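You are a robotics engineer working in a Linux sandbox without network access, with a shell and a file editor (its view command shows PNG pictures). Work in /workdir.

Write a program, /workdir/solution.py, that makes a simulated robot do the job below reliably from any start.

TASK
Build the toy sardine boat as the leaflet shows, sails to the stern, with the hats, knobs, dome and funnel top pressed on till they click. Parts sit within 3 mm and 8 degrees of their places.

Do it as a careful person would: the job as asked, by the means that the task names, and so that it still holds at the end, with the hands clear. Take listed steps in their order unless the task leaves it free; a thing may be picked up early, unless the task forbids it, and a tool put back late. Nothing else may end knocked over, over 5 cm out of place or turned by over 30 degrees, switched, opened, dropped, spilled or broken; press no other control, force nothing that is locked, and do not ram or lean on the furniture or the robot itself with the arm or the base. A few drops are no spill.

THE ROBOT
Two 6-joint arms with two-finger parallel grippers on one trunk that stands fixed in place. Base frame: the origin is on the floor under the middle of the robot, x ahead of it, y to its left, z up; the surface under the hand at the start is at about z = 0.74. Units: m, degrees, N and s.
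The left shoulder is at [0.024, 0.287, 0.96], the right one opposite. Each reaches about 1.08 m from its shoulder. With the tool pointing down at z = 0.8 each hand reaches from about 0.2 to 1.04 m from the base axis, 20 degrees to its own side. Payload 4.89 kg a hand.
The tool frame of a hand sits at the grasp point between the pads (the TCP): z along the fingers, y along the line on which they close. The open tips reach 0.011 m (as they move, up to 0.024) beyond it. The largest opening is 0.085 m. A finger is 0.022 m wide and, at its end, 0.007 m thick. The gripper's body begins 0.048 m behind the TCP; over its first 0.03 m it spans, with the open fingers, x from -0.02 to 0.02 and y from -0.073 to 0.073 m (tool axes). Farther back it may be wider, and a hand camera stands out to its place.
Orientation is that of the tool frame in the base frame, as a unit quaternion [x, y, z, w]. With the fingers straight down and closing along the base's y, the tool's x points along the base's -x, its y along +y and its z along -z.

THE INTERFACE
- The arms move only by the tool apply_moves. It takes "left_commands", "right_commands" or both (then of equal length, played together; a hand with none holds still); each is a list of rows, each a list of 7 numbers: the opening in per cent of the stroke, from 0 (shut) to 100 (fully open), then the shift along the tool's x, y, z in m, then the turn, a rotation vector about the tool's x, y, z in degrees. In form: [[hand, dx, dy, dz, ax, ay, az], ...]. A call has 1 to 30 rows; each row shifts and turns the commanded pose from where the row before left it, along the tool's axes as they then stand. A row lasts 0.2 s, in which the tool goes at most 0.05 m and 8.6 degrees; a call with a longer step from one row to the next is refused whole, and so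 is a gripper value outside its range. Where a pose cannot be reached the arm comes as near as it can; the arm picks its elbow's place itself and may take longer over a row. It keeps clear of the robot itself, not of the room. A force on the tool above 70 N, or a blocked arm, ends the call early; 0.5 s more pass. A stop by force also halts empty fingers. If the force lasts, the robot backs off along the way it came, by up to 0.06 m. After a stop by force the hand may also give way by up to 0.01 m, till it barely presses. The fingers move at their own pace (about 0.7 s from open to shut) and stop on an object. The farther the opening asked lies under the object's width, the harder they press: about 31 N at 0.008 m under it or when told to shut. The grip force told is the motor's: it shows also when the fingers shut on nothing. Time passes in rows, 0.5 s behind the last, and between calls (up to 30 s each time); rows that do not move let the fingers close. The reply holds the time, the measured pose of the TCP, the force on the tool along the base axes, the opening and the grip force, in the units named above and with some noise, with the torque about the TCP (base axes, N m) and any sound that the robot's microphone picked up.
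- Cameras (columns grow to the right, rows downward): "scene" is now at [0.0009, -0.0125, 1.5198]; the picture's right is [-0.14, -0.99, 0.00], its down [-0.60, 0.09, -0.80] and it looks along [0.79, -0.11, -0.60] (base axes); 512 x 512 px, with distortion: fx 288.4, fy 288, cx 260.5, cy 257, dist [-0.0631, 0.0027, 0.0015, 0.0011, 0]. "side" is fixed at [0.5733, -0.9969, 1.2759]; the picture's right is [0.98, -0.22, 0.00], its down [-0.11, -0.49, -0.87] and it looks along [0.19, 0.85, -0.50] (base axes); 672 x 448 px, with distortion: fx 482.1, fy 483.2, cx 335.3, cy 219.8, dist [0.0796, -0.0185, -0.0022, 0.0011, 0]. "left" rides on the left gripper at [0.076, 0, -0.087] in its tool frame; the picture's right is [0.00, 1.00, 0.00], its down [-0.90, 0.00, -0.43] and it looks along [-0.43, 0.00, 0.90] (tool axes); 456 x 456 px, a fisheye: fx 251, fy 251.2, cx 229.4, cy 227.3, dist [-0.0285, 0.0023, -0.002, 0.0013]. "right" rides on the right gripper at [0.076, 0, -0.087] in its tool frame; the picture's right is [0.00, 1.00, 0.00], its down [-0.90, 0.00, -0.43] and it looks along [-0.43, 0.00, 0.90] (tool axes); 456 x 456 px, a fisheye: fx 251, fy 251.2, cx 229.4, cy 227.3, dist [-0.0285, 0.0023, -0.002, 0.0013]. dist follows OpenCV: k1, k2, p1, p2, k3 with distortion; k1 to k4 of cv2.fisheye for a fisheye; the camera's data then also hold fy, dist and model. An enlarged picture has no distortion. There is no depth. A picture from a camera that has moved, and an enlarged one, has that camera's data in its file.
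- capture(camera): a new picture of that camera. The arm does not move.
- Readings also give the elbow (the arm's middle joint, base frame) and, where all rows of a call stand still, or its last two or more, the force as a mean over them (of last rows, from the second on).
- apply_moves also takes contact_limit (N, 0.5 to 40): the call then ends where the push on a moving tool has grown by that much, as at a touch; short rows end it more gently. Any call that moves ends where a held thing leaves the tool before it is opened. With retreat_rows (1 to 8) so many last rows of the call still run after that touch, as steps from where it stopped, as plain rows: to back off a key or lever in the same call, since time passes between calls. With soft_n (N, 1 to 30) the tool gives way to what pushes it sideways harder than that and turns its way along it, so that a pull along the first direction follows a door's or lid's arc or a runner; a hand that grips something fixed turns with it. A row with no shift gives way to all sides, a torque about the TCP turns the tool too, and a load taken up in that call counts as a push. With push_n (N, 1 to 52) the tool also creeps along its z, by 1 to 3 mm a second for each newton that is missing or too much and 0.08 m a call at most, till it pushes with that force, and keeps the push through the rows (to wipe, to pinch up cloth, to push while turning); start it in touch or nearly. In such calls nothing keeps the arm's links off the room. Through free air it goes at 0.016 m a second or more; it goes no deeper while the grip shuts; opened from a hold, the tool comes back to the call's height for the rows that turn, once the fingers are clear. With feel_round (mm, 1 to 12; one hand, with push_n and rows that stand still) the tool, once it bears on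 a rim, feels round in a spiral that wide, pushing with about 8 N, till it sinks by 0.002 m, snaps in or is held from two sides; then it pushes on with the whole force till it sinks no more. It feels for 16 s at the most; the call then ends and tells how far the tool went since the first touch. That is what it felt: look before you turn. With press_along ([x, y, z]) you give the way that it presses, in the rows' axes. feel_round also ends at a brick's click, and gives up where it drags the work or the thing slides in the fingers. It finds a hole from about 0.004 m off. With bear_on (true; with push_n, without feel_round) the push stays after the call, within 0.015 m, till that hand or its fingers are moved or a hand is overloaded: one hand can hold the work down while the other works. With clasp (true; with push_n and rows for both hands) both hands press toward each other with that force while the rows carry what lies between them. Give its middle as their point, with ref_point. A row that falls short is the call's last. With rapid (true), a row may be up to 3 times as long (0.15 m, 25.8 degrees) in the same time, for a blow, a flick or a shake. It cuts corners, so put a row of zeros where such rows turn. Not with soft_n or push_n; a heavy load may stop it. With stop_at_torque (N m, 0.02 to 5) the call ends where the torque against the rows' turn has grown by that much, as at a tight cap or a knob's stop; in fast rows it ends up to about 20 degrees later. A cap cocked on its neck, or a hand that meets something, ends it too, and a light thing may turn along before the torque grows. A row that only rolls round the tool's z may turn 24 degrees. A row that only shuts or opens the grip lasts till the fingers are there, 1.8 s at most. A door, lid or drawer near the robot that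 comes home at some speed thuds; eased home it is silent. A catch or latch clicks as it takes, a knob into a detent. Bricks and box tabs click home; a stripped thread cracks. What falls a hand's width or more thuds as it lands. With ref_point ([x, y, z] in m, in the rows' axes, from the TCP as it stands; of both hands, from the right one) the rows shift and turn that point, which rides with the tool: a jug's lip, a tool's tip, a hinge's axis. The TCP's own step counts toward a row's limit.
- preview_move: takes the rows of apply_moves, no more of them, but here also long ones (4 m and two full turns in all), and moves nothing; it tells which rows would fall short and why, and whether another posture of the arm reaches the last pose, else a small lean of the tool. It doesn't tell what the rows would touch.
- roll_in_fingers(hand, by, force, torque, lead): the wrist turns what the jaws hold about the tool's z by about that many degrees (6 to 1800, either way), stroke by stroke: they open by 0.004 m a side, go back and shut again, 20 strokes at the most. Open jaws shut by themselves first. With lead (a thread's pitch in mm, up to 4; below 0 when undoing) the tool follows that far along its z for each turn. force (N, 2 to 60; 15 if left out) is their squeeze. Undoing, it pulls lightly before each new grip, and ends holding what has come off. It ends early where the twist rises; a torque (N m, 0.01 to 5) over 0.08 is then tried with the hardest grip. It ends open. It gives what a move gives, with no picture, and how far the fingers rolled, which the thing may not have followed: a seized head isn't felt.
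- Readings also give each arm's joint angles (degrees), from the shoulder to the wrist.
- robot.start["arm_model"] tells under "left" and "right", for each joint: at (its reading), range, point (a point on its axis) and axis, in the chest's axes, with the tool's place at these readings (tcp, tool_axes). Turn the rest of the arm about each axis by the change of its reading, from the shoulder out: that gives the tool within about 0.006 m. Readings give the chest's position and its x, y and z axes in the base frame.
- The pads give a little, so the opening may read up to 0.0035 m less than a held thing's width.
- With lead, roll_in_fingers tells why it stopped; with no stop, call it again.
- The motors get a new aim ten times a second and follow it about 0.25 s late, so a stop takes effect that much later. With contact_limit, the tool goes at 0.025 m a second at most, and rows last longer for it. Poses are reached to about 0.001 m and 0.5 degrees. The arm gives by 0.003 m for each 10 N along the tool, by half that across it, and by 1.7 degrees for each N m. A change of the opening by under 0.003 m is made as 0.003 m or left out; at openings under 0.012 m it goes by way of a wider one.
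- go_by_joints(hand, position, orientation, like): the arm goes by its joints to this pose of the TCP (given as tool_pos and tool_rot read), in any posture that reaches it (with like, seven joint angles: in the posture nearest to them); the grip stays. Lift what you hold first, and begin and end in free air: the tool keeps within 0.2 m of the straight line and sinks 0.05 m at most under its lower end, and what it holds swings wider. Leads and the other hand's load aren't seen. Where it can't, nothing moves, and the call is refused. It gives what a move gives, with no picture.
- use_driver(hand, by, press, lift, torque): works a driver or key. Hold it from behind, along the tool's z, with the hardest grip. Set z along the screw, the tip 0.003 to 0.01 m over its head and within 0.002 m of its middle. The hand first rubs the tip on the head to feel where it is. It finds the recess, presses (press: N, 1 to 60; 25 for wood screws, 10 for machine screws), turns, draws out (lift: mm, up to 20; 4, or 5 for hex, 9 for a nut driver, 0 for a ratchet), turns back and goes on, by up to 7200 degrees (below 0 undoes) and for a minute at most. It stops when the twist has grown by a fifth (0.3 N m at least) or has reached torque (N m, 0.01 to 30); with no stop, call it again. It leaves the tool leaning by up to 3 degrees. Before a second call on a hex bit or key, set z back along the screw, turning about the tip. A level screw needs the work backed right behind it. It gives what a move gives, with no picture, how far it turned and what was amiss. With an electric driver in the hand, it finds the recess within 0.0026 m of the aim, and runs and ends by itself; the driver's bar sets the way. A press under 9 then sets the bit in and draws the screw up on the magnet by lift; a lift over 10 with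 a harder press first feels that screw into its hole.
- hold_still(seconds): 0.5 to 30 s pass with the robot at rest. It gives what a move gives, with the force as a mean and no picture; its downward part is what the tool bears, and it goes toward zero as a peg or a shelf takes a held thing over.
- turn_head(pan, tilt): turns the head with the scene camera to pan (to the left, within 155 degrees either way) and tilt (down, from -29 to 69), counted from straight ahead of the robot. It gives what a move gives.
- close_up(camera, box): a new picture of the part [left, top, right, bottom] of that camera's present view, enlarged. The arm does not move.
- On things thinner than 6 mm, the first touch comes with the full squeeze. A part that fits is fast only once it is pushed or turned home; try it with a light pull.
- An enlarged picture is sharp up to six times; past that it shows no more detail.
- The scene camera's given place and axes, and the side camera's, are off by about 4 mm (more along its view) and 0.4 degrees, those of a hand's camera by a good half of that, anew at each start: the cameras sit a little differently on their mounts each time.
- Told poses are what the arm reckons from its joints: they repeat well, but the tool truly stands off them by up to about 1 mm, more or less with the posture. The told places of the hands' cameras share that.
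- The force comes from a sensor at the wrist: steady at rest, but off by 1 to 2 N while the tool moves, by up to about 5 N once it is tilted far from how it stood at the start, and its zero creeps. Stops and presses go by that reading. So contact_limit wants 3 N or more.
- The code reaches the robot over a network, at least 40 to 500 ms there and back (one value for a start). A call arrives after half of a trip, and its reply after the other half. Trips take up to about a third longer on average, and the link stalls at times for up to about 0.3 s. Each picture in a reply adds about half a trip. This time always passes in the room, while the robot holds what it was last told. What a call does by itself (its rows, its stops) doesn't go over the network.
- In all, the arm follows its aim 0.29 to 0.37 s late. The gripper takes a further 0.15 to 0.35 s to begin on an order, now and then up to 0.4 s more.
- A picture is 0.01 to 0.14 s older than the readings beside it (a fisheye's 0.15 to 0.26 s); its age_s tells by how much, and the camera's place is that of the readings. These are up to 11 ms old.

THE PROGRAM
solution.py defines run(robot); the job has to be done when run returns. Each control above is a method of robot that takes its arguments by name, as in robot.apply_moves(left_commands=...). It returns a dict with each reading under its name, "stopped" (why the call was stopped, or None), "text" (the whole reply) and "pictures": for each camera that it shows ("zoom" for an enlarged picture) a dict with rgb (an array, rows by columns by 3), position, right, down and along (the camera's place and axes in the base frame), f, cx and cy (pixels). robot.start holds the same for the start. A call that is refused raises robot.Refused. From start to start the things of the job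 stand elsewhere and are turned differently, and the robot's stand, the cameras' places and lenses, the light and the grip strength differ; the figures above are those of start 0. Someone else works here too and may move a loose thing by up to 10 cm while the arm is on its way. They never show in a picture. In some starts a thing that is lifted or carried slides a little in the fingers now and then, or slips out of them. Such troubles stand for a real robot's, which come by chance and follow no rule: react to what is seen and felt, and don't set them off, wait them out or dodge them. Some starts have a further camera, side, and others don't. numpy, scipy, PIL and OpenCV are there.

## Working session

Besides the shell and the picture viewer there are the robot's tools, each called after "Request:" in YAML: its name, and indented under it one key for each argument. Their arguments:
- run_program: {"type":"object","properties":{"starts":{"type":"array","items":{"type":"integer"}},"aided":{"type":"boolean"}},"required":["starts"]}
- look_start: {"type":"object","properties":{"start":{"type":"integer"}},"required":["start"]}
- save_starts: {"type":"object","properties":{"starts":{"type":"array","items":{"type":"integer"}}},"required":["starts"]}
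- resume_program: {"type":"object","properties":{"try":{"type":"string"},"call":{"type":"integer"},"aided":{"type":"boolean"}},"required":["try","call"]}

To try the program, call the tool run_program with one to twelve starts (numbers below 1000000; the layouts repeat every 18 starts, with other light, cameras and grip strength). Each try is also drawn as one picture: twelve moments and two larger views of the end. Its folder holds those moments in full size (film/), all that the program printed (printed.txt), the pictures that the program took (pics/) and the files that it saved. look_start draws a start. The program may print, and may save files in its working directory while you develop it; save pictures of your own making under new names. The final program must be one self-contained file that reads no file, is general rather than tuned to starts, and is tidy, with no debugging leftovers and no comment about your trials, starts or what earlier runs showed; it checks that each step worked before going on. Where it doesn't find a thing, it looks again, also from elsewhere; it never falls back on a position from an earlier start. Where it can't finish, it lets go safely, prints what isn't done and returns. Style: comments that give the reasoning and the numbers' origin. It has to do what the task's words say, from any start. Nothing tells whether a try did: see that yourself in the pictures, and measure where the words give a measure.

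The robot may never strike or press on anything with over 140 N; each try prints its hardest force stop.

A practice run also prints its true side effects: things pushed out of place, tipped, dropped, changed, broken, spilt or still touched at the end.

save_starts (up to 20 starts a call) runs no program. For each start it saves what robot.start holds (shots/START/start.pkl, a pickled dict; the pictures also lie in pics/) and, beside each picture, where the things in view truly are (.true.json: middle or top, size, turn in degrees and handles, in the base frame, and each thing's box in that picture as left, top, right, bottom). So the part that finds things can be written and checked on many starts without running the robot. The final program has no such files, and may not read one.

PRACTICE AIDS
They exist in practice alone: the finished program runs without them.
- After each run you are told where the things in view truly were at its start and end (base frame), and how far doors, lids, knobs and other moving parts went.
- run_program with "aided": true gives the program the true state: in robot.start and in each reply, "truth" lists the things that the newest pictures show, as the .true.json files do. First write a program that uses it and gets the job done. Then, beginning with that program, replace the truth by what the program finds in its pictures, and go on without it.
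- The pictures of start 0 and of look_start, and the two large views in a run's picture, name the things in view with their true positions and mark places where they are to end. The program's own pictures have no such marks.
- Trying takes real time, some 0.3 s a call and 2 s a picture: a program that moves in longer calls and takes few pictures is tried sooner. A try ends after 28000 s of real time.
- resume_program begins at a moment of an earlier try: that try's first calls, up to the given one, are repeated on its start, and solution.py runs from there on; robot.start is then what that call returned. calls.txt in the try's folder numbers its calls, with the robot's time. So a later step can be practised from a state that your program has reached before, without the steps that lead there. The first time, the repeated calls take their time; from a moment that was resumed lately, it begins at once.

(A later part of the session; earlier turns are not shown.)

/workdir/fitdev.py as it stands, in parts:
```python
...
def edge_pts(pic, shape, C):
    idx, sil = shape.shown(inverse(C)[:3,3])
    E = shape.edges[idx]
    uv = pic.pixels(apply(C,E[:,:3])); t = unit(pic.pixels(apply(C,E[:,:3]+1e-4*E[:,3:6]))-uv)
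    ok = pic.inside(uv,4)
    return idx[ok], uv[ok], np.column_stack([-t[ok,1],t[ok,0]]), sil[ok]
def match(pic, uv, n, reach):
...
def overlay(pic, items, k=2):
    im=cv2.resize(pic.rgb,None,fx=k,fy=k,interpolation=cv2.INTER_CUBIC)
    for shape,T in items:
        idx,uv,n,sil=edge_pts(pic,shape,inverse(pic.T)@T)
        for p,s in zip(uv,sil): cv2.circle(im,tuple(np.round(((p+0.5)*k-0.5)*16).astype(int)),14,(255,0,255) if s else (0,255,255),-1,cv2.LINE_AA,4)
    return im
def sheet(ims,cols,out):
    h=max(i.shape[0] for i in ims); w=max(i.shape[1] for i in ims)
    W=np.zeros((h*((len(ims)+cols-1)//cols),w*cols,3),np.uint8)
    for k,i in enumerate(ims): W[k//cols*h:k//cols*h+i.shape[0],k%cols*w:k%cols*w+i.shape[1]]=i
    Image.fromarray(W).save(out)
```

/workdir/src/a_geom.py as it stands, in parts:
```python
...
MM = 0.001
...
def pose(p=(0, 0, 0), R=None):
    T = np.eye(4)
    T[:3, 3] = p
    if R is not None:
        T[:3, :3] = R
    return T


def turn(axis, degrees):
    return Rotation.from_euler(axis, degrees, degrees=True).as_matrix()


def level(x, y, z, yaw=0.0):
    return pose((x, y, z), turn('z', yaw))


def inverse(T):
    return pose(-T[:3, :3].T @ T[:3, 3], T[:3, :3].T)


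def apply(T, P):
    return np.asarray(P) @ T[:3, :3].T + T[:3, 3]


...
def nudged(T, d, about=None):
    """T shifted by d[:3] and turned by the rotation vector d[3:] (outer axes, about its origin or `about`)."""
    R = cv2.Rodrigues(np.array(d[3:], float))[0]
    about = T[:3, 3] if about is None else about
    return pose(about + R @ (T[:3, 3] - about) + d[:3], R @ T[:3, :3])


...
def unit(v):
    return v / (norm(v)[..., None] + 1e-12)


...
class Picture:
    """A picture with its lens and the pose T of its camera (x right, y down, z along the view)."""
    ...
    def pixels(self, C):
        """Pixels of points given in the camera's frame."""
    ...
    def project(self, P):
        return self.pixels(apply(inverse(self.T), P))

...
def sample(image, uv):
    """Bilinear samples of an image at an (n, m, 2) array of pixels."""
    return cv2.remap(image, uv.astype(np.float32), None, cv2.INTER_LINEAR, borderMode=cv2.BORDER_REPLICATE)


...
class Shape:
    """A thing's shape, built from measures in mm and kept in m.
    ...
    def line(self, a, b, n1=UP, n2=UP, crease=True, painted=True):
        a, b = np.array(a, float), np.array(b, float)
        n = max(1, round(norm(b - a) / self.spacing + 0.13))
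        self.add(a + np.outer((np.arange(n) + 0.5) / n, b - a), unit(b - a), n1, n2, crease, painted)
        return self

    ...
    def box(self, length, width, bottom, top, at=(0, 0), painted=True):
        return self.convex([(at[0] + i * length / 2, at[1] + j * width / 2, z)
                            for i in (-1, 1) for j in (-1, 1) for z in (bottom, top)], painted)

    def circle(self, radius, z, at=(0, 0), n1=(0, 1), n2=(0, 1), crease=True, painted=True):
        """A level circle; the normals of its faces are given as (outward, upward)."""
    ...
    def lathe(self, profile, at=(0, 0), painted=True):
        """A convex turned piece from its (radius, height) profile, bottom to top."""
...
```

View /workdir/v/a.png

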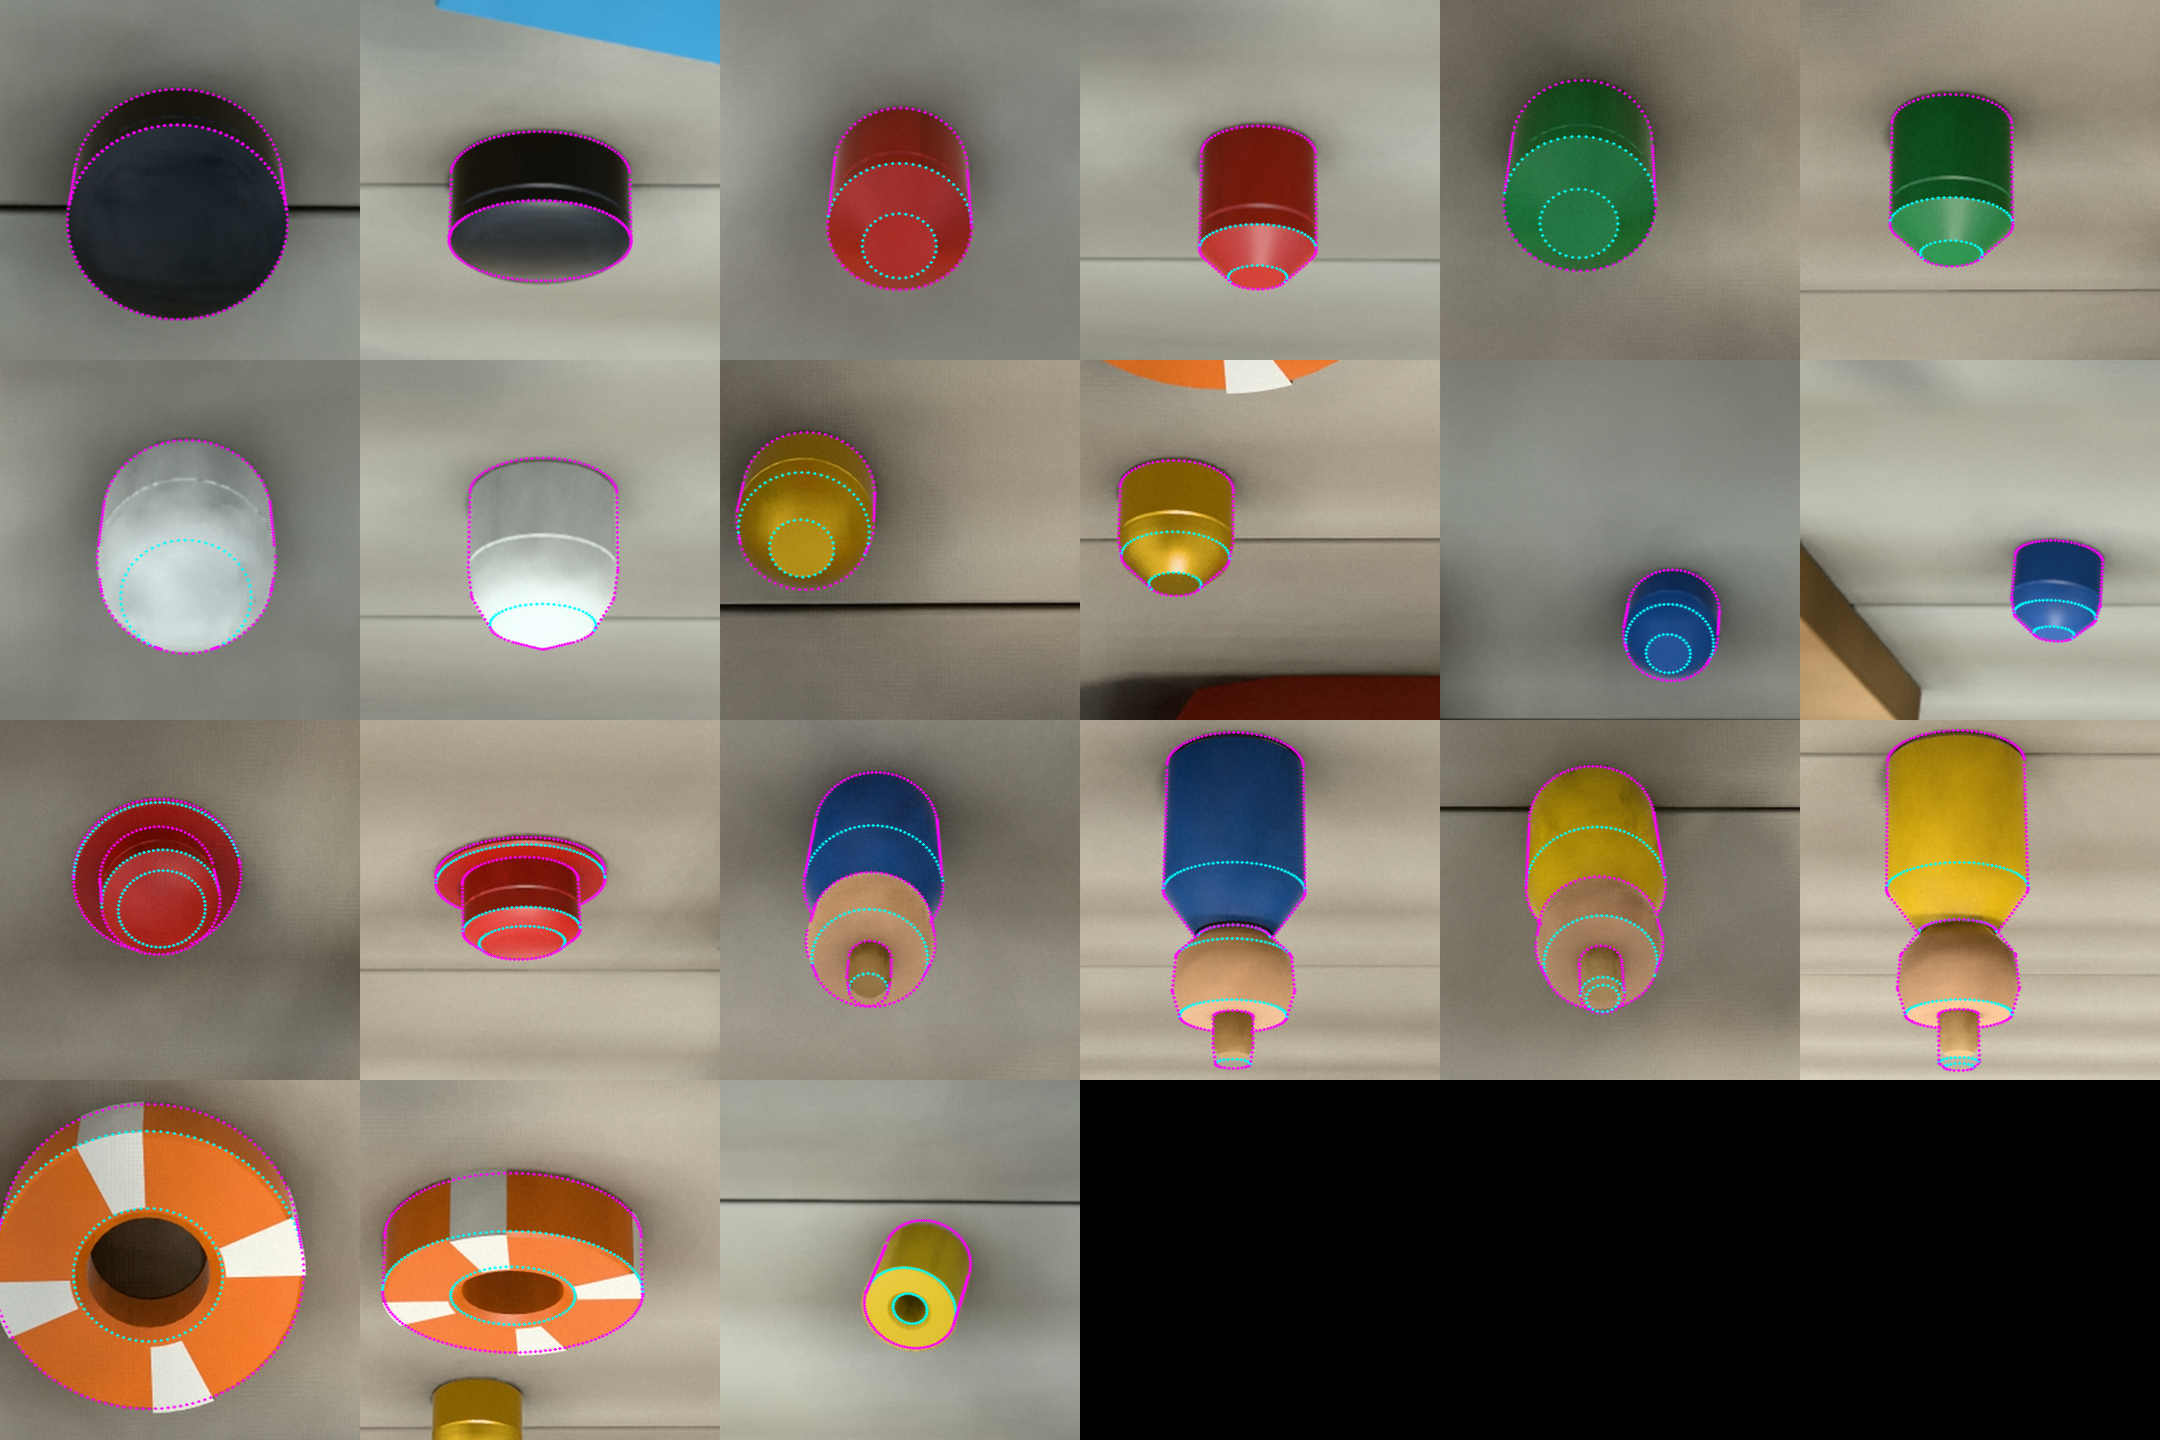

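```bash
cd /workdir && cat > gba.py <<'EOF'
from fitdev import *
# general bundle adjustment: params dict name->value, sig dict; views: list of (pic, fn(G)->(shape, C)), deps list of names
def gba(G, sig, views, reaches=(8,6,4,3,2,2), verbose=True):
    G=dict(G); G0=dict(G); names=list(sig); col={k:i for i,k in enumerate(names)}
    for reach in reaches:
        obs=[]
        for pic,build,cam,sdeps,cdeps in views:
            S=build(G); C=cam(G); idx,uv,nn,sil=edge_pts(pic,S,C); off,w=match(pic,uv,nn,reach)
            J=np.zeros((len(idx),len(names))); f=lambda C,P: np.sum((pic.pixels(apply(C,P[idx]))-uv)*nn,1)
            for k in sdeps:
                if k not in col: continue
                E=build({**G,k:G[k]+1e-3}).edges
                if E.shape!=S.edges.shape: E=2*S.edges-build({**G,k:G[k]-1e-3}).edges
                J[:,col[k]]+=f(C,E[:,:3])/1e-3
            for k in cdeps:
                if k in col: J[:,col[k]]+=f(cam({**G,k:G[k]+1e-3}),S.edges[:,:3])/1e-3
            obs.append((J,-off,w*0.3))
        J,r0,w=[np.concatenate(x) for x in zip(*obs)]
        pri=np.array([sig[k]**-2. for k in names]); e0=np.array([G[k]-G0[k] for k in names]); d=np.zeros(len(names))
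        for _ in range(6):
            r=r0+J@d; W=w/(1+(r/(0.25*reach))**2); H=J.T@(J*W[:,None])+np.diag(pri)
            d=-np.linalg.solve(H,J.T@(W*r0)+pri*e0)
        for k in names: G[k]+=d[col[k]]
        if verbose: print('reach',reach,'med|r|',np.round(np.median(np.abs(r[w>0.15])),3),len(r))
    return G,dict(zip(names,np.sqrt(np.diag(np.linalg.inv(H)))))
def six(G,p): return nudged(np.eye(4),np.array([G[p+k] for k in '012345'])*np.r_[[MM]*3,[np.pi/180]*3])
def addsix(G,sig,p,s,v=(0,)*6):
    for k,a,b in zip('012345',s,v): G[p+k]=b; sig[p+k]=a
    return [p+k for k in '012345']
EOF
cat > prof.py <<'EOF'
from gba import *
import json,pickle
def load(n,run='004_start0'):
    d=json.load(open(f'runs/{run}/pics/{n:03d}_zoom.json')); d['rgb']=np.array(Image.open(f'runs/{run}/pics/{n:03d}_zoom.png').convert('RGB')); return Picture(d)
def L(pre,*pieces,circ=()):
    def b(G):
        s=Shape(0.7); v=lambda a: G[pre+a] if isinstance(a,str) else a
        for p in pieces: s.lathe([(v(r),v(z)) for r,z in p])
        for r,z in circ: s.circle(v(r),v(z))
        return s
    return b
def B(pre,holes=True):
    def b(G):
        s=Shape(1.0).box(G[pre+'l'],G[pre+'w'],0,G[pre+'h'])
        if holes:
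            for x in (-1,1): s.circle(G[pre+'r'],G[pre+'h'],(x*G[pre+'d'],0))
        return s
    return b
SH={
'ftop':(L('ftop.',[('R',0),('R','a')]),dict(R=12.4,a=10)),
'lamp':(L('lamp.',[('R',0),('R','a'),('r','h')]),dict(R=8,a=14.6,r=4,h=18.8)),
'dome':(L('dome.',[('R',0),('R','a'),('r1','b'),('r2','c'),(0.8,'h')]),dict(R=10,a=11.2,r1=9.5,b=15,r2=7,c=19.3,h=22.2)),
'knob':(L('knob.',[('R',0),('R','a'),('r1','b'),('r2','h')]),dict(R=7.5,a=8,r1=6.9,b=10.3,r2=3.4,h=14)),
'hat':(L('hat.',[('R',0),('R','t')],[('r','t'),('r','a'),('r2','h')]),dict(R=13,t=1.3,r=9,a=9.3,r2=6.4,h=11.3)),
'fig':(L('fig.',[('R',0),('R','a'),('n','b')],[('n','b'),('r1','c'),('r2','d'),('r3','e')],[('p','e'),('p','f'),('p2','h')]),dict(R=11,a=21.7,n=5.8,b=29,r1=8.8,c=33,r2=9.2,d=38,r3=8,e=42,p=3,f=48,p2=2.3,h=49)),
'buoy':(L('buoy.',[('R',0),('R','h')],circ=[('r','h')]),dict(R=17,h=8,r=8.1)),
'funnel':(L('funnel.',[('R',0),('R','h')],circ=[('r','h')]),dict(R=11.5,h=26,r=5.6)),
'cabin':(B('cabin.'),dict(l=72,w=54,h=24,r=4.8,d=19)),
'wheel':(B('wheel.'),dict(l=64,w=48,h=22,r=4.8,d=19)),
'roof':(B('roof.'),dict(l=76,w=56,h=8,r=4.8,d=19)),
'block':(B('block.',False),dict(l=30,w=50,h=17)),
}
IT=[('cabin',[2,5],(729,347,-113),.4),('wheel',[9,11],(661,97,71),.4),('roof',[15,18],(894,432,19),.4),('ftop',[22,24],(744,68,0),.4),('lamp',[28,31],(711,-15,0),.4),('dome',[35,37],(706,-65,0),.4),('knob',[41,44],(845.5,244.5,0),4),('funnel',[47],(998,5,0),.4),
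('block',[51,54],(738,-147,-7),.4),('buoy',[58,60],(680,-270,0),.4),('lamp',[64,67],(690,-321,0),.4),('knob',[71,73],(733,-277,0),4),('fig',[77,80],(654,-565,0),.4),('hat',[83,86],(825,-483.5,0),4),('fig',[89,92],(866,-541,0),.4)]
G={};sig={}
for k,(b,g) in SH.items():
    for a,v in g.items(): G[k+'.'+a]=v; sig[k+'.'+a]=1.
XL=addsix(G,sig,'XL',[3,3,3,.3,.3,.3]); XR=addsix(G,sig,'XR',[3,3,3,.3,.3,.3],(4,2,0,0,0,0))
views=[]
for i,(k,ns,(x,y,a),s) in enumerate(IT):
    G.update({f'x{i}':x,f'y{i}':y,f'a{i}':a}); sig.update({f'x{i}':s,f'y{i}':s,f'a{i}':.5 if a else 1e-3})
    for n in ns:
        pic=load(n); c='XL' if n<50 else 'XR'; v=addsix(G,sig,f'v{n}_',[.25,.25,.25,.02,.02,.02])
        cam=lambda G,pic=pic,c=c,i=i,n=n: inverse(pic.told@six(G,c)@six(G,f'v{n}_'))@level(G[f'x{i}']*MM,G[f'y{i}']*MM,.74,G[f'a{i}'])
        views.append((pic,SH[k][0],cam,[k+'.'+a for a in SH[k][1]],(XL if n<50 else XR)+v+[f'x{i}',f'y{i}',f'a{i}']))
G,sd=gba(G,{k:(v if k[:2] in('XL','XR') or v==4 else 1e-3) for k,v in sig.items()},views,(40,30,20,14,10),False)
G,sd=gba(G,sig,views,(14,10,8,6,4,3,2,2))
for k in list(SH)+['XL','XR']: print(k,{a.split('.')[-1]:round(float(v),2) for a,v in G.items() if a.startswith(k)})
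print([(round(G[f'x{i}'],1),round(G[f'y{i}'],1)) for i in (6,11,13)])
ims=[]
for pic,b,cam,_,_ in views: ims.append(overlay(pic,[(b(G),pic.T@cam(G))],1)[20:436,20:436])
sheet(ims[:6]+ims[14:17],5,'v/a.png')
EOF
time python3 prof.py
```

```text
reach 14 med|r| 0.325 8537
reach 10 med|r| 0.279 8407
reach 8 med|r| 0.277 8429
reach 6 med|r| 0.26 8524
reach 4 med|r| 0.238 8491
reach 3 med|r| 0.222 8503
reach 2 med|r| 0.203 8495
reach 2 med|r| 0.2 8583
ftop {'R': 12.5, 'a': 10.17}
lamp {'R': 8.01, 'a': 14.67, 'r': 4.01, 'h': 18.74}
dome {'R': 10.16, 'a': 10.94, 'r1': 9.61, 'b': 14.97, 'r2': 7.17, 'c': 19.04, 'h': 22.19}
knob {'R': 7.46, 'a': 7.7, 'r1': 7.09, 'b': 9.88, 'r2': 3.4, 'h': 13.82}
hat {'R': 12.99, 't': 0.35, 'r': 8.78, 'a': 9.01, 'r2': 8.78, 'h': 9.01}
fig {'R': 11.02, 'a': 21.71, 'n': 5.96, 'b': 29.06, 'r1': 8.83, 'c': 33.06, 'r2': 9.21, 'd': 37.99, 'r3': 7.98, 'e': 42.09, 'p': 2.98, 'f': 47.14, 'p2': 2.53, 'h': 49.21}
buoy {'R': 17.0, 'h': 8.1, 'r': 8.17}
funnel {'R': 12.04, 'h': 24.8, 'r': 4.32}
cabin {'l': 72.61, 'w': 54.41, 'h': 23.35, 'r': 4.31, 'd': 19.15}
wheel {'l': 64.35, 'w': 48.24, 'h': 21.58, 'r': 4.39, 'd': 19.12}
roof {'l': 76.21, 'w': 56.13, 'h': 7.49, 'r': 4.37, 'd': 19.09}
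block {'l': 29.54, 'w': 49.79, 'h': 18.7}
XL {'XL0': -0.1, 'XL1': -1.71, 'XL2': -3.61, 'XL3': 0.25, 'XL4': 0.03, 'XL5': -0.06}
XR {'XR0': 4.13, 'XR1': 1.85, 'XR2': 5.37, 'XR3': 0.6, 'XR4': -0.03, 'XR5': 0.07}
[(np.float64(842.4), np.float64(244.2)), (np.float64(732.4), np.float64(-276.7)), (np.float64(823.6), np.float64(-483.8))]
real	0m12.511s
user	0m15.203s
sys	0m0.291s
```

```bash
cd /workdir && cat > t1.py <<'EOF'
from fitdev import *
import pickle
L=pickle.load(open('runs/011_start17/log.pkl','rb'))
sheet([L[i]['pic']['rgb'] for i in (0,1,2,8,10,12)]+[l['pic']['rgb'] for l in L[13:19]],4,'v/a.png')
for i in (0,1,2,8,10,12,13,14,15,16,17,18): l=L[i]; print(i,l['name'],l['open'],l['pic']['f'],l['pic']['cx'],l['pic']['cy'])
EOF
python3 t1.py
```

```text
0 finger 0.0852 261.0 228.7 96.6
1 finger1 0.0852 736.1 608.9 22.1
2 finger1 0.0852 734.8 -153.5 22.4
8 finger 0.0472 423.6 227.6 69.1
10 finger 0.0212 628.9 227.4 22.8
12 finger 0.0 926.7 227.6 -50.9
13 hand 0.0852 683.9 188.6 144.3
14 hand 0.0852 251.0 229.4 227.3
15 hand 0.0852 688.9 193.2 139.1
16 hand 0.0852 251.0 229.4 227.3
17 hand 0.0852 685.1 188.5 145.8
18 hand 0.0852 251.0 229.4 227.3
```

View /workdir/v/a.png

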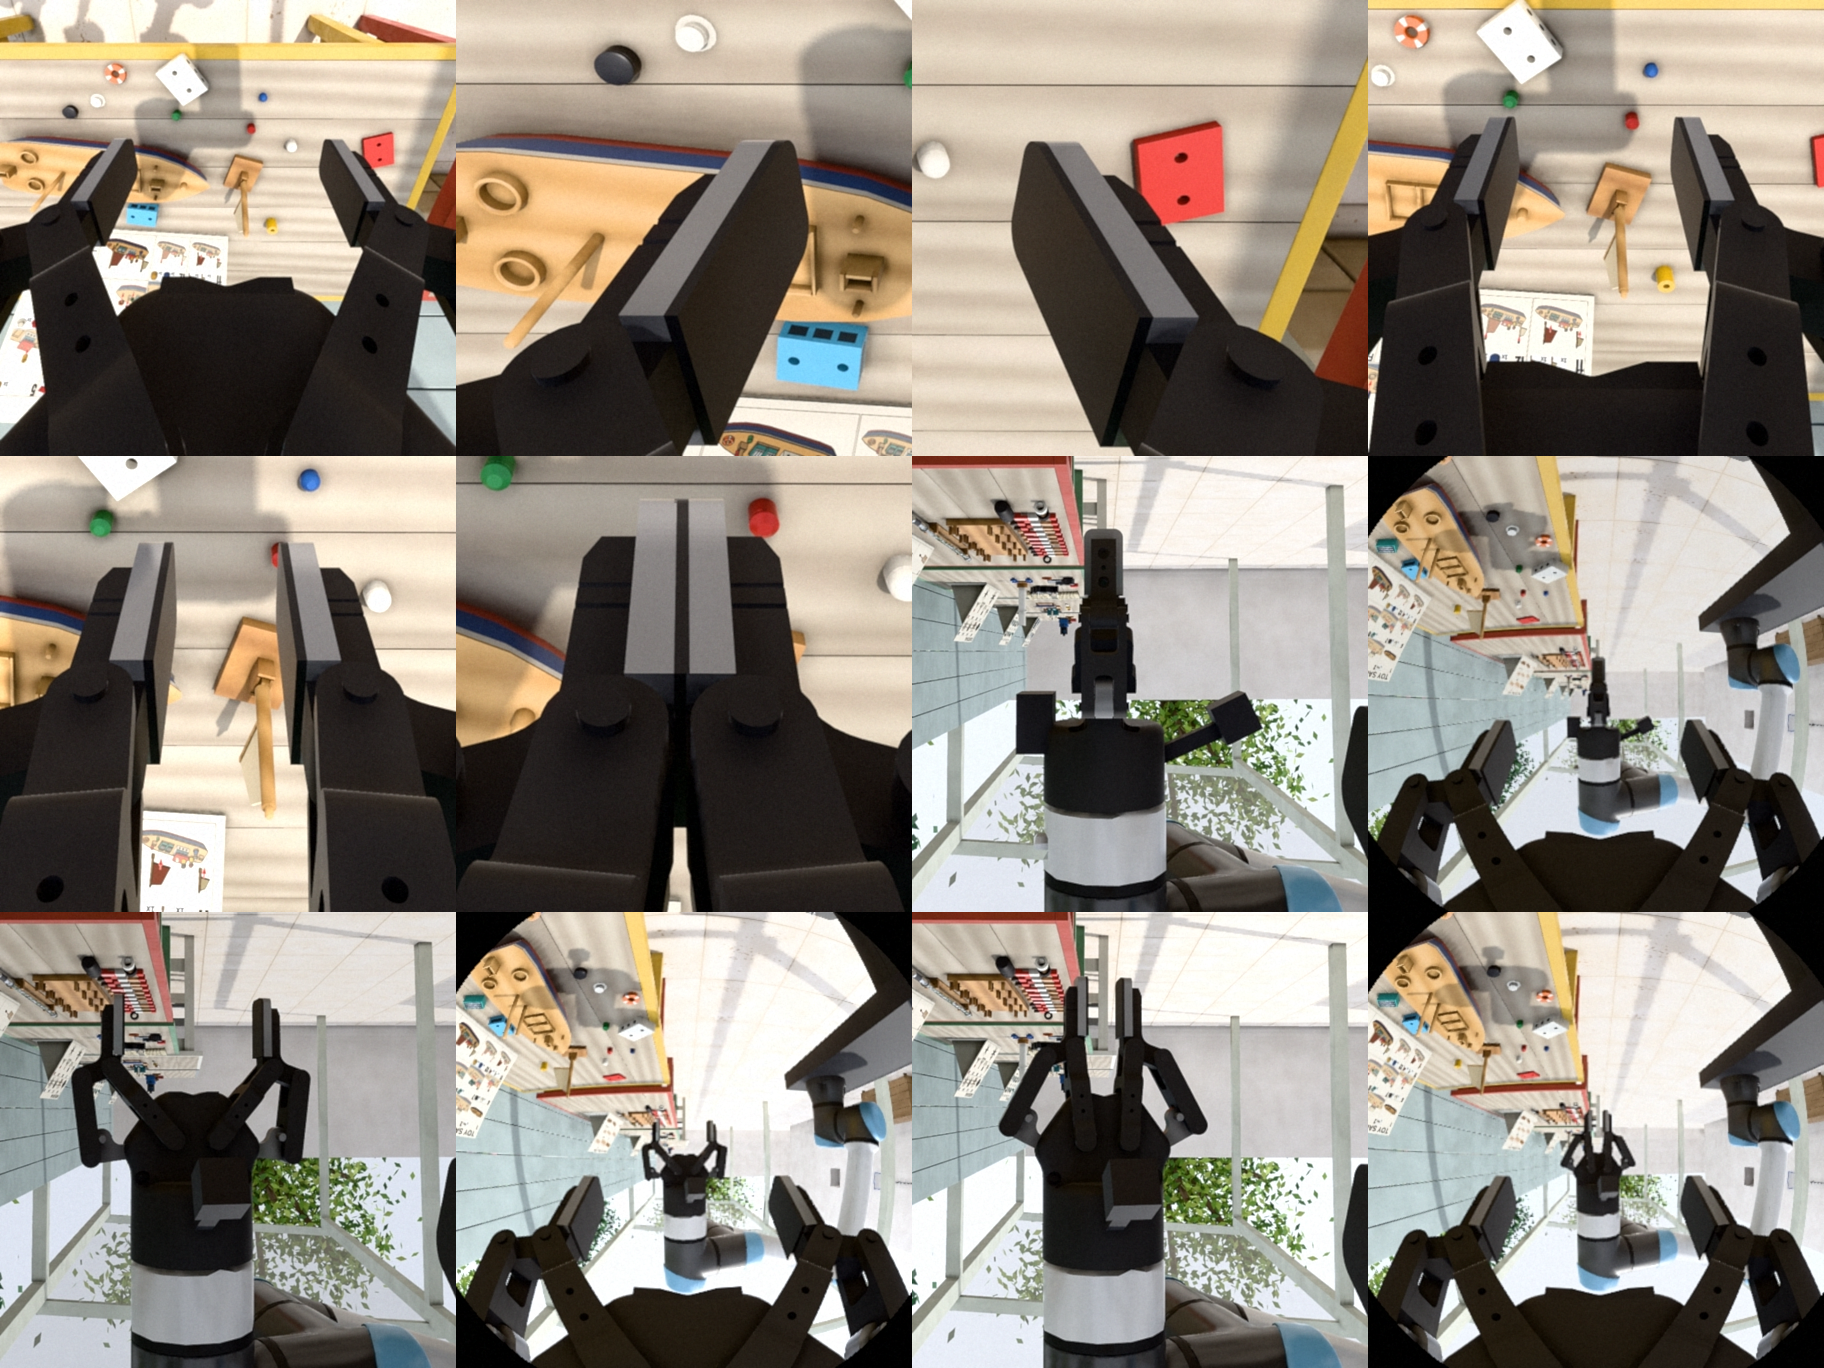

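```bash
cd /workdir && cat > t1.py <<'EOF'
from fitdev import *
import pickle
L=pickle.load(open('runs/011_start17/log.pkl','rb'))
ims=[]
for i,ax in ((13,0),(15,1),(17,1)):
    l=L[i]; p=Picture(l['pic']); T,op,q=l['other']; print(op,q)
    us=np.arange(-100,120.01,0.3); zs=np.arange(-230,40,0.3)
    P=np.zeros((len(zs),len(us),3)); P[...,ax]=us[None]*MM; P[...,2]=zs[:,None]*MM
    im=sample(p.rgb,p.project(apply(T,P))); im=(255*(im/255.)**0.6).astype(np.uint8)
    for u in range(-100,121,20):
        c=int((u+100)/0.3); cv2.line(im,(c,0),(c,2000),(255,0,255),1); cv2.putText(im,str(u),(c+2,12),0,0.45,(255,0,0),1)
    for z in range(-220,41,20):
        r=int((z+230)/0.3); cv2.line(im,(0,r),(2000,r),(255,0,255),1); cv2.putText(im,str(z),(2,r-2),0,0.45,(255,0,0),1)
    ims.append(im)
sheet(ims,3,'v/a.png')
EOF
python3 t1.py
```

```text
0.0852 [18.0, 12.2, 0.0, 97.7, 109.9, 89.9, 18.1]
0.0852 [18.0, 12.3, 0.0, 97.6, 109.9, 89.9, 97.9]
0.0208 [18.1, 12.1, 0.0, 97.9, 110.5, 90.2, 98.0]
```

View /workdir/v/a.png

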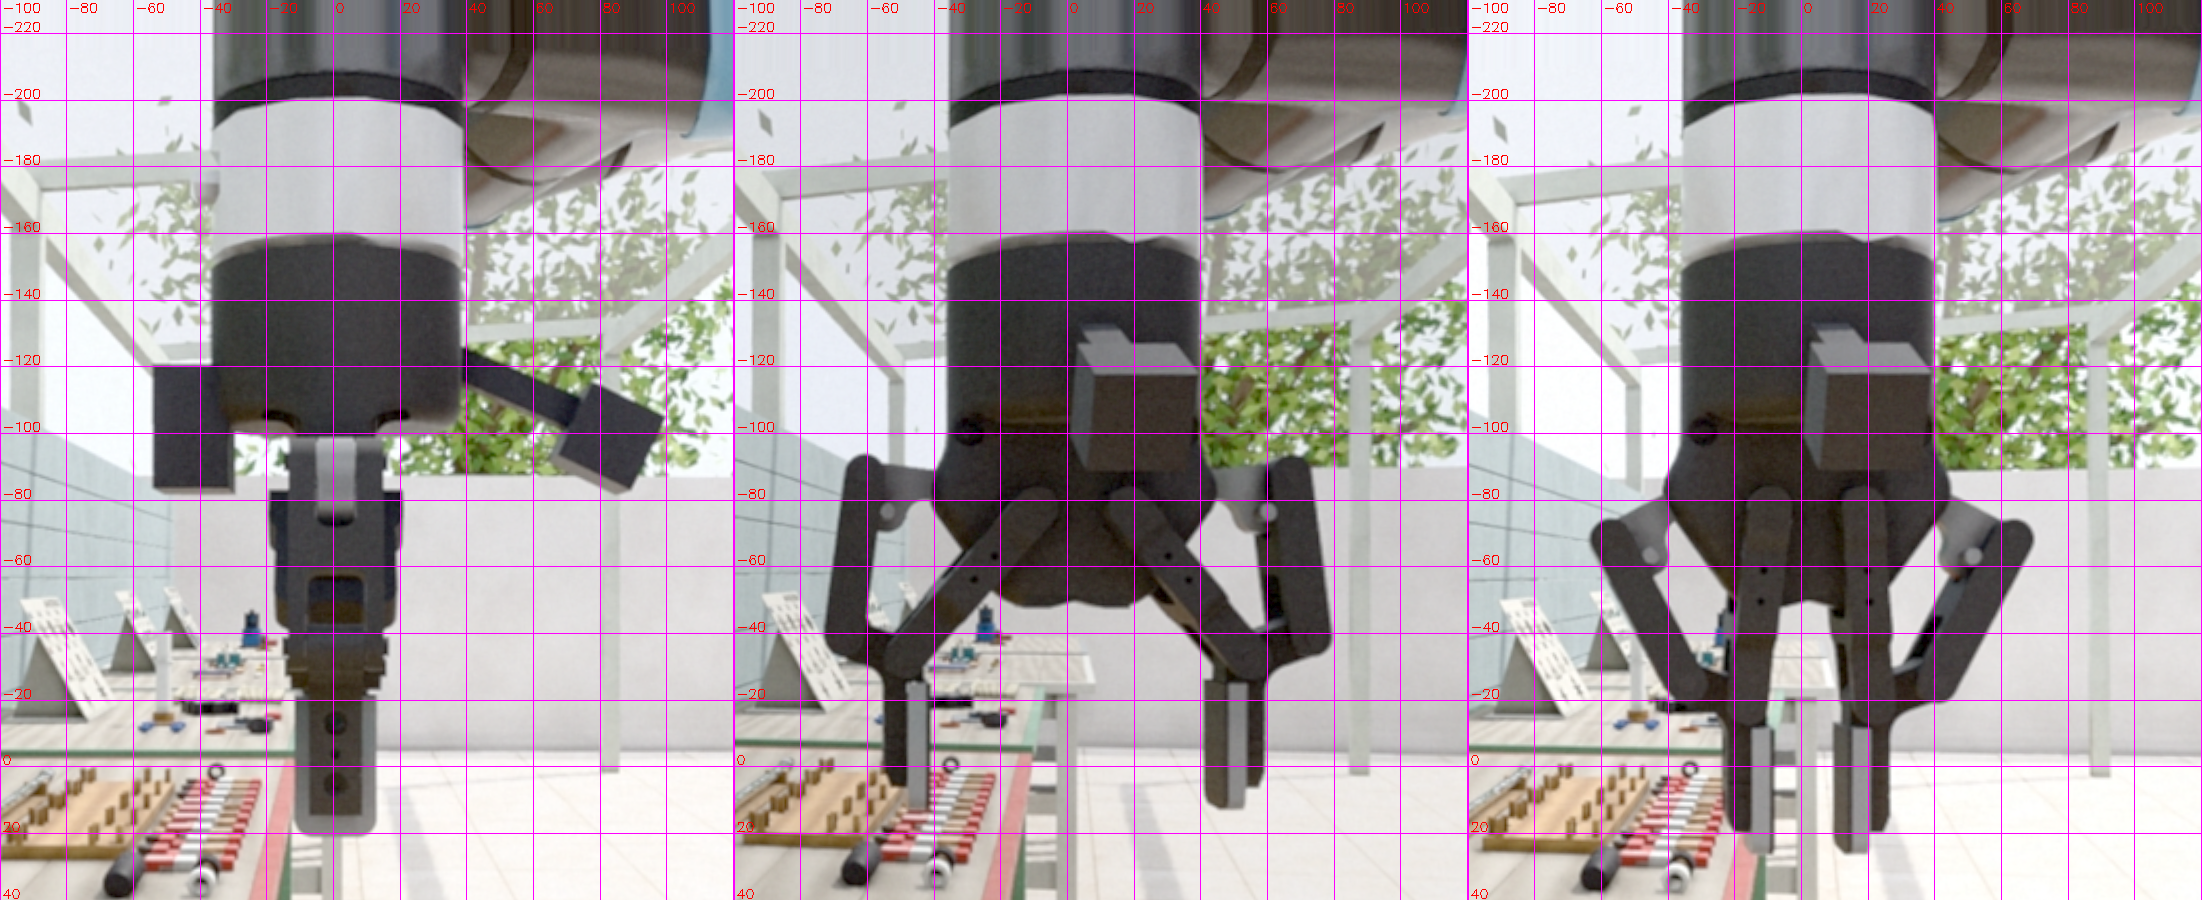

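```bash
cd /workdir && cat > padfit.py <<'EOF'
from gba import *
import pickle
MOUNT = pose((0.0758, 0, -0.0869), turn('y', -25.48) @ turn('z', 90))
def tip(g): return -33+np.sqrt(57.5**2-(g/2-5.6)**2)
def pads(G,g):
    g0=g; s=Shape(0.8); t=tip(g)+G['t']; N=unit(np.array([1.,0,-1]))
    for k in (-1,1):
        y=lambda d,z: k*(g/2+d+G['lean']*z/37)
        def ln(x0,d0,z0,x1,d1,z1): s.line((x0,y(d0,z0),t+z0),(x1,y(d1,z1),t+z1),N,N)
        ln(G['xa'],G['a'],-34,G['xa'],G['a'],-5); ln(G['xa'],G['b'],-34,G['xa'],G['b'],-5)
        ln(G['xa'],2,G['L'],G['xa'],6.5,G['L']); ln(G['xc'],2,G['zc'],G['xc'],6.5,G['zc'])
        if g>15:
            ln(G['xf'],G['f'],-34,G['xf'],G['f'],-5); ln(-6,G['f'],0,6,G['f'],0)
    return s
G=dict(t=0,lean=0,xa=11,a=1.2,b=7.5,L=-35.5,xc=10.5,zc=-1.5,xf=-11,f=0)
if __name__=='__main__':
    L=pickle.load(open('runs/011_start17/log.pkl','rb'))
    sig={k:1. for k in G}; SD=list(G); sig['xc']=.05
    X=addsix(G,sig,'X',[.05,.05,.05,.02,.02,.02],(0.53,0.15,0.68,0.15,-0.12,-0.04)); views=[]
    for i in (0,1,2,6,7,8,9,10,11,12):
        l=L[i]; j=max(i,2); G[f'g{j}']=0; sig[f'g{j}']=.3;G[f'y{j}']=0; sig[f'y{j}']=.1; G[f'z{j}']=0; sig[f'z{j}']=.1
        views.append((Picture(l['pic']),lambda G,l=l,j=j: pads(G,l['open']*1000+G[f'g{j}']),lambda G,j=j: inverse(MOUNT@six(G,'X'))@pose((0,G[f'y{j}']*MM,G[f'z{j}']*MM)),SD+[f'g{j}'],X+[f'y{j}',f'z{j}']))
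    G,sd=gba(G,sig,views,(10,8,6,4,3,2,2))
    print({k:round(float(v),2) for k,v in G.items()})
    ims=[]
    for pic,b,cam,_,_ in views:
        ims.append(overlay(pic,[(b(G),pic.T@cam(G))],1))
    sheet([ims[i] for i in (0,1,2,5,7,9)],3,'v/a.png')
EOF
python3 padfit.py
```

```text
reach 10 med|r| 0.124 2226
reach 8 med|r| 0.143 2226
reach 6 med|r| 0.129 2226
reach 4 med|r| 0.124 2226
reach 3 med|r| 0.117 2226
reach 2 med|r| 0.115 2226
reach 2 med|r| 0.114 2226
{'t': -1.12, 'lean': -0.03, 'xa': 11.59, 'a': 1.24, 'b': 6.3, 'L': -37.12, 'xc': 10.5, 'zc': -2.16, 'xf': -10.14, 'f': -0.22, 'X0': 0.55, 'X1': 0.15, 'X2': 0.68, 'X3': 0.15, 'X4': -0.11, 'X5': -0.05, 'g2': -0.2, 'y2': -0.02, 'z2': 0.01, 'g6': -0.15, 'y6': -0.07, 'z6': 0.01, 'g7': 0.1, 'y7': -0.05, 'z7': 0.02, 'g8': 0.17, 'y8': -0.05, 'z8': 0.01, 'g9': 0.11, 'y9': -0.04, 'z9': 0.02, 'g10': 0.41, 'y10': -0.01, 'z10': 0.0, 'g11': 0.31, 'y11': -0.02, 'z11': -0.01, 'g12': -0.99, 'y12': 0.16, 'z12': -0.07}
```

View /workdir/v/a.png

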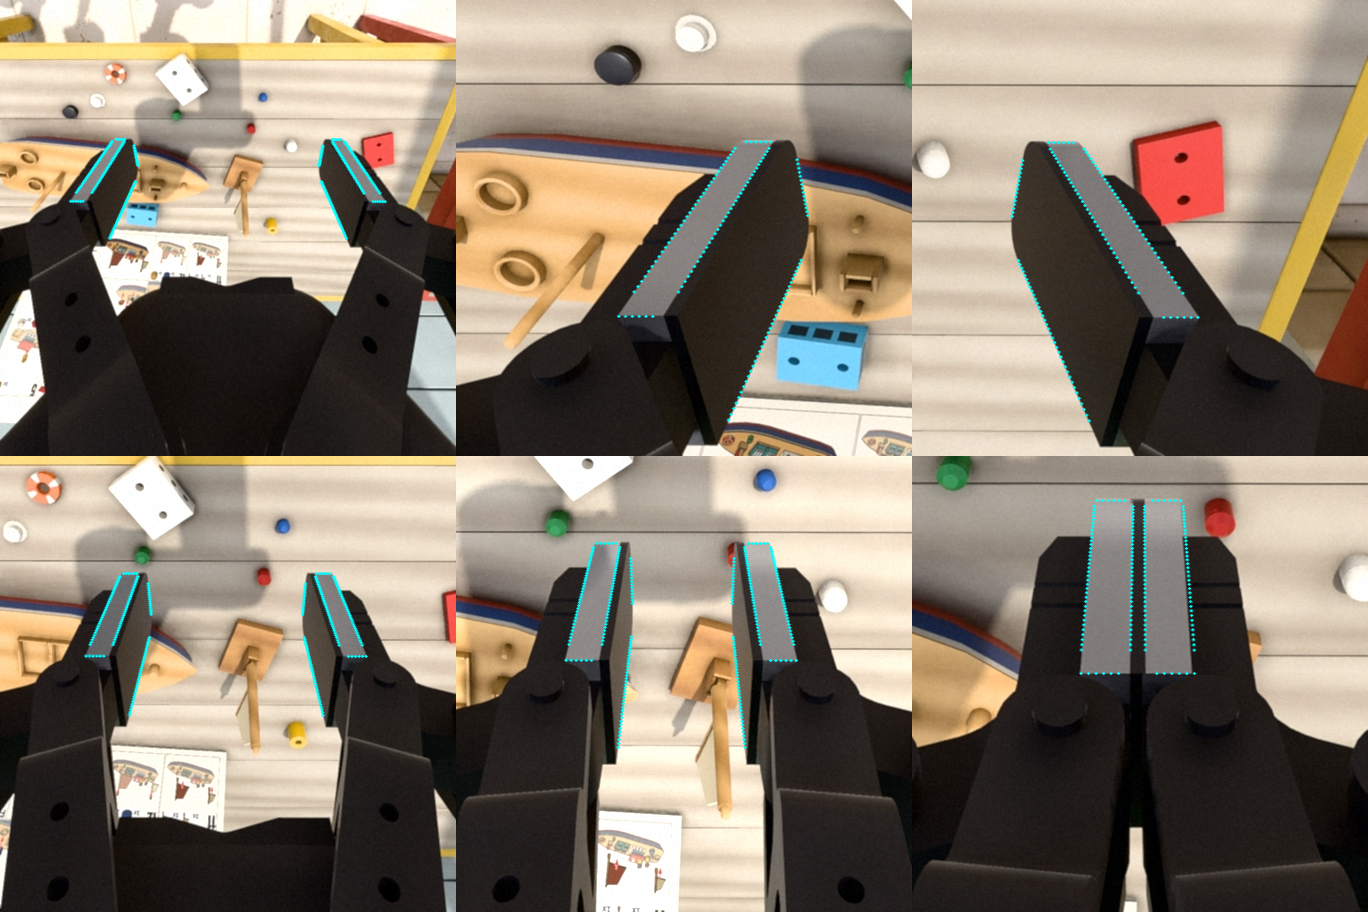

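```bash
cd /workdir && cat > t1.py <<'EOF'
from padfit import *
L=pickle.load(open('runs/011_start17/log.pkl','rb'))
sig={k:1. for k in G}; SD=list(G); sig['xc']=.05; sig['t']=.02; sig['xa']=.02; sig['xf']=.02; G.update(xa=11,xf=-11,b=6.3,L=-37,zc=-2)
X=addsix(G,sig,'X',[2,2,2,.05,.05,.05],(0.53,0.15,0.68,0.15,-0.12,-0.04)); views=[]
for i in (0,1,2,6,7,8,9,10,11):
    l=L[i]; j=max(i,2); G[f'g{j}']=0; sig[f'g{j}']=.15
    views.append((Picture(l['pic']),lambda G,l=l,j=j: pads(G,l['open']*1000+G[f'g{j}']),lambda G,j=j: inverse(MOUNT@six(G,'X')),SD+[f'g{j}'],X))
G,sd=gba(G,sig,views,(10,8,6,4,3,2,2),False)
print({k:round(float(v),2) for k,v in G.items()})
for run in ('17','0','1'):
  L=pickle.load(open(f'runs/011_start{run}/log.pkl','rb'))
  for ids in ((0,1,2),(3,4,5)):
    G2=dict(G); sig={'g2':.02}; X=addsix(G2,sig,'X',[3,3,4,.4,.4,.4])
    views=[(Picture(L[i]['pic']),lambda G,l=L[i]: pads(G,l['open']*1000+G['g2']),lambda G: inverse(MOUNT@six(G,'X')),['g2'],X) for i in ids]
    G2,sd=gba(G2,sig,views[:1],(14,10,8,6,4,3),False); G2.update({k:G2[k] for k in X})
    G2,sd=gba(G2,sig,views,(6,4,3,2,2),False)
    print(run,L[ids[0]]['side'],L[ids[0]]['open'],np.array([G2[k] for k in X]),np.array([sd[k] for k in X]))
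EOF
python3 t1.py
```

```text
{'t': -0.0, 'lean': -0.05, 'xa': 11.0, 'a': 1.49, 'b': 6.59, 'L': -37.45, 'xc': 10.5, 'zc': -3.07, 'xf': -11.0, 'f': 0.04, 'X0': 0.59, 'X1': 0.13, 'X2': 0.9, 'X3': 0.15, 'X4': -0.12, 'X5': -0.05, 'g2': 0.0, 'g6': -0.05, 'g7': 0.07, 'g8': 0.06, 'g9': -0.1, 'g10': 0.08, 'g11': -0.08}
17 left 0.0852 [ 0.56  0.07  0.9   0.11 -0.12 -0.07] [0.31 0.24 0.09 0.14 0.13 0.07]
17 right 0.0852 [-0.53  0.59  1.49 -0.02  0.02  0.11] [0.32 0.24 0.09 0.15 0.13 0.08]
0 left 0.0851 [ 0.21 -1.56 -2.65  0.11  0.17 -0.11] [0.33 0.25 0.1  0.14 0.13 0.07]
0 right 0.0851 [ 1.29 -0.86 -1.44  0.01  0.18  0.14] [0.48 0.45 0.23 0.23 0.19 0.13]
1 left 0.0853 [-3.84 -0.18 -0.6   0.01  0.09  0.01] [0.33 0.24 0.09 0.15 0.13 0.07]
1 right 0.0853 [ 1.13  0.13 -1.21 -0.26  0.07  0.04] [0.31 0.24 0.09 0.14 0.13 0.07]
```

```bash
cd /workdir && grep -A16 "start 17 " summ.txt | cut -c1-110; cat > t1.py <<'EOF'
from fitdev import *
import pickle
L=pickle.load(open('runs/010_start1/log.pkl','rb'))
print([(i,l['name']) for i,l in enumerate(L)])
sheet([l['pic']['rgb'] for l in L[3:11]],4,'v/a.png')
EOF
python3 t1.py; python3 -c "
import pickle
d=pickle.load(open('/workdir/shots/17/start.pkl','rb')); print(d.keys()); print(d['text'][:1500])"
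```

```text
=== start 17 [0.5745, 0.2888, 1.0818] [0.0, 1.0, 0.0, 0.0] [0.5081, -0.2361, 1.0069] [0.0, 1.0, 0.0, 0.0] [0.0
    boat hull [0.852, 0.052, 0.805] [0.4, 0.124, 0.13] 83.0 0 [0.74, 0.87]
    boat cabin [0.663, 0.21, 0.752] [0.072, 0.054, 0.024] 35.0 0 [0.74, 0.764]
    boat wheelhouse [0.988, 0.095, 0.751] [0.064, 0.048, 0.022] -101.0 0 [0.74, 0.762]
    wheelhouse roof [0.819, 0.585, 0.744] [0.076, 0.056, 0.008] 16.0 0 [0.74, 0.748]
    boat funnel [1.023, 0.386, 0.753] [0.022, 0.022, 0.026] -121.0 0 [0.74, 0.766]
    red boat lamp [0.764, 0.33, 0.749] [0.015, 0.015, 0.019] 12.0 0 [0.74, 0.759]
    green boat lamp [0.736, 0.192, 0.749] [0.015, 0.015, 0.019] 16.0 0 [0.74, 0.759]
    boat lifebuoy [0.655, 0.093, 0.744] [0.033, 0.033, 0.009] -77.0 0 [0.74, 0.749]
    sardine block [0.984, -0.024, 0.749] [0.03, 0.05, 0.019] 58.0 0 [0.74, 0.759]
    sardine block [0.682, -0.267, 0.749] [0.03, 0.05, 0.019] -133.0 0 [0.74, 0.759]
    toy skipper [0.732, -0.176, 0.764] [0.021, 0.021, 0.048] -127.0 0 [0.74, 0.788]
    toy deckhand [0.756, -0.318, 0.764] [0.021, 0.021, 0.048] -1.0 0 [0.74, 0.788]
    main sail [0.93, -0.291, 0.844] [0.113, 0.012, 0.187] -151.0 2 [0.749, 0.939]
    mizzen sail [0.899, 0.309, 0.82] [0.063, 0.012, 0.137] 162.0 1 [0.751, 0.889]
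    funnel top [0.73, -0.005, 0.746] [0.024, 0.024, 0.012] 179.0 0 [0.74, 0.751]
    radar dome [0.803, 0.409, 0.751] [0.019, 0.019, 0.022] -50.0 0 [0.74, 0.761]
[(0, 'hull'), (1, 'hull'), (2, 'hull'), (3, 'mizzen'), (4, 'mizzen'), (5, 'mizzen'), (6, 'mizzen'), (7, 'mizzen'), (8, 'mizzen'), (9, 'mizzen'), (10, 'finger'), (11, 'finger'), (12, 'finger'), (13, 'finger'), (14, 'finger'), (15, 'finger'), (16, 'finger'), (17, 'hull'), (18, 'hull'), (19, 'hull'), (20, 'hull'), (21, 'hull'), (22, 'hull'), (23, 'main'), (24, 'main'), (25, 'main'), (26, 'main')]
dict_keys(['stopped', 'text', 'clock', 'left_tool_pos', 'left_tool_rot', 'left_ft_force', 'left_moment', 'left_opening', 'left_finger_force', 'left_joint angles', 'left_elbow', 'right_tool_pos', 'right_tool_rot', 'right_ft_force', 'right_moment', 'right_opening', 'right_finger_force', 'right_joint angles', 'right_elbow', 'chest position', 'chest axes', 'head pan, tilt', 'pictures', 'arm_model'])
clock: 0.0
left_tool_pos: [0.5745, 0.2888, 1.0818]
left_tool_rot: [0.0, 1.0, 0.0, 0.0]
left_ft_force: [0.0, 0.0, 0.0]
left_moment: [0.0, 0.0, 0.0]
left_opening: 0.0852
left_finger_force: 0.0
left_joint angles: [-0.3, 3.6, 0.0, 95.3, 98.9, 90.0, -0.3]
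left_elbow: [0.0872, 0.4129, 1.3839]
right_tool_pos: [0.5081, -0.2361, 1.0069]
right_tool_rot: [0.0, 1.0, 0.0, 0.0]
right_ft_force: [0.0, 0.0, 0.0]
right_moment: [0.0, 0.0, 0.0]
right_opening: 0.0852
right_finger_force: 0.0
right_joint angles: [6.3, -0.3, 0.0, 110.5, 110.3, 90.0, 6.3]
right_elbow: [0.0572, -0.413, 1.385]
chest position: [0.0, 0.0, 0.96]
chest axes: [[1.0, 0.0, 0.0], [0.0, 1.0, 0.0], [0.0, 0.0, 1.0]]
head pan, tilt: [12.4, 33.9]
```

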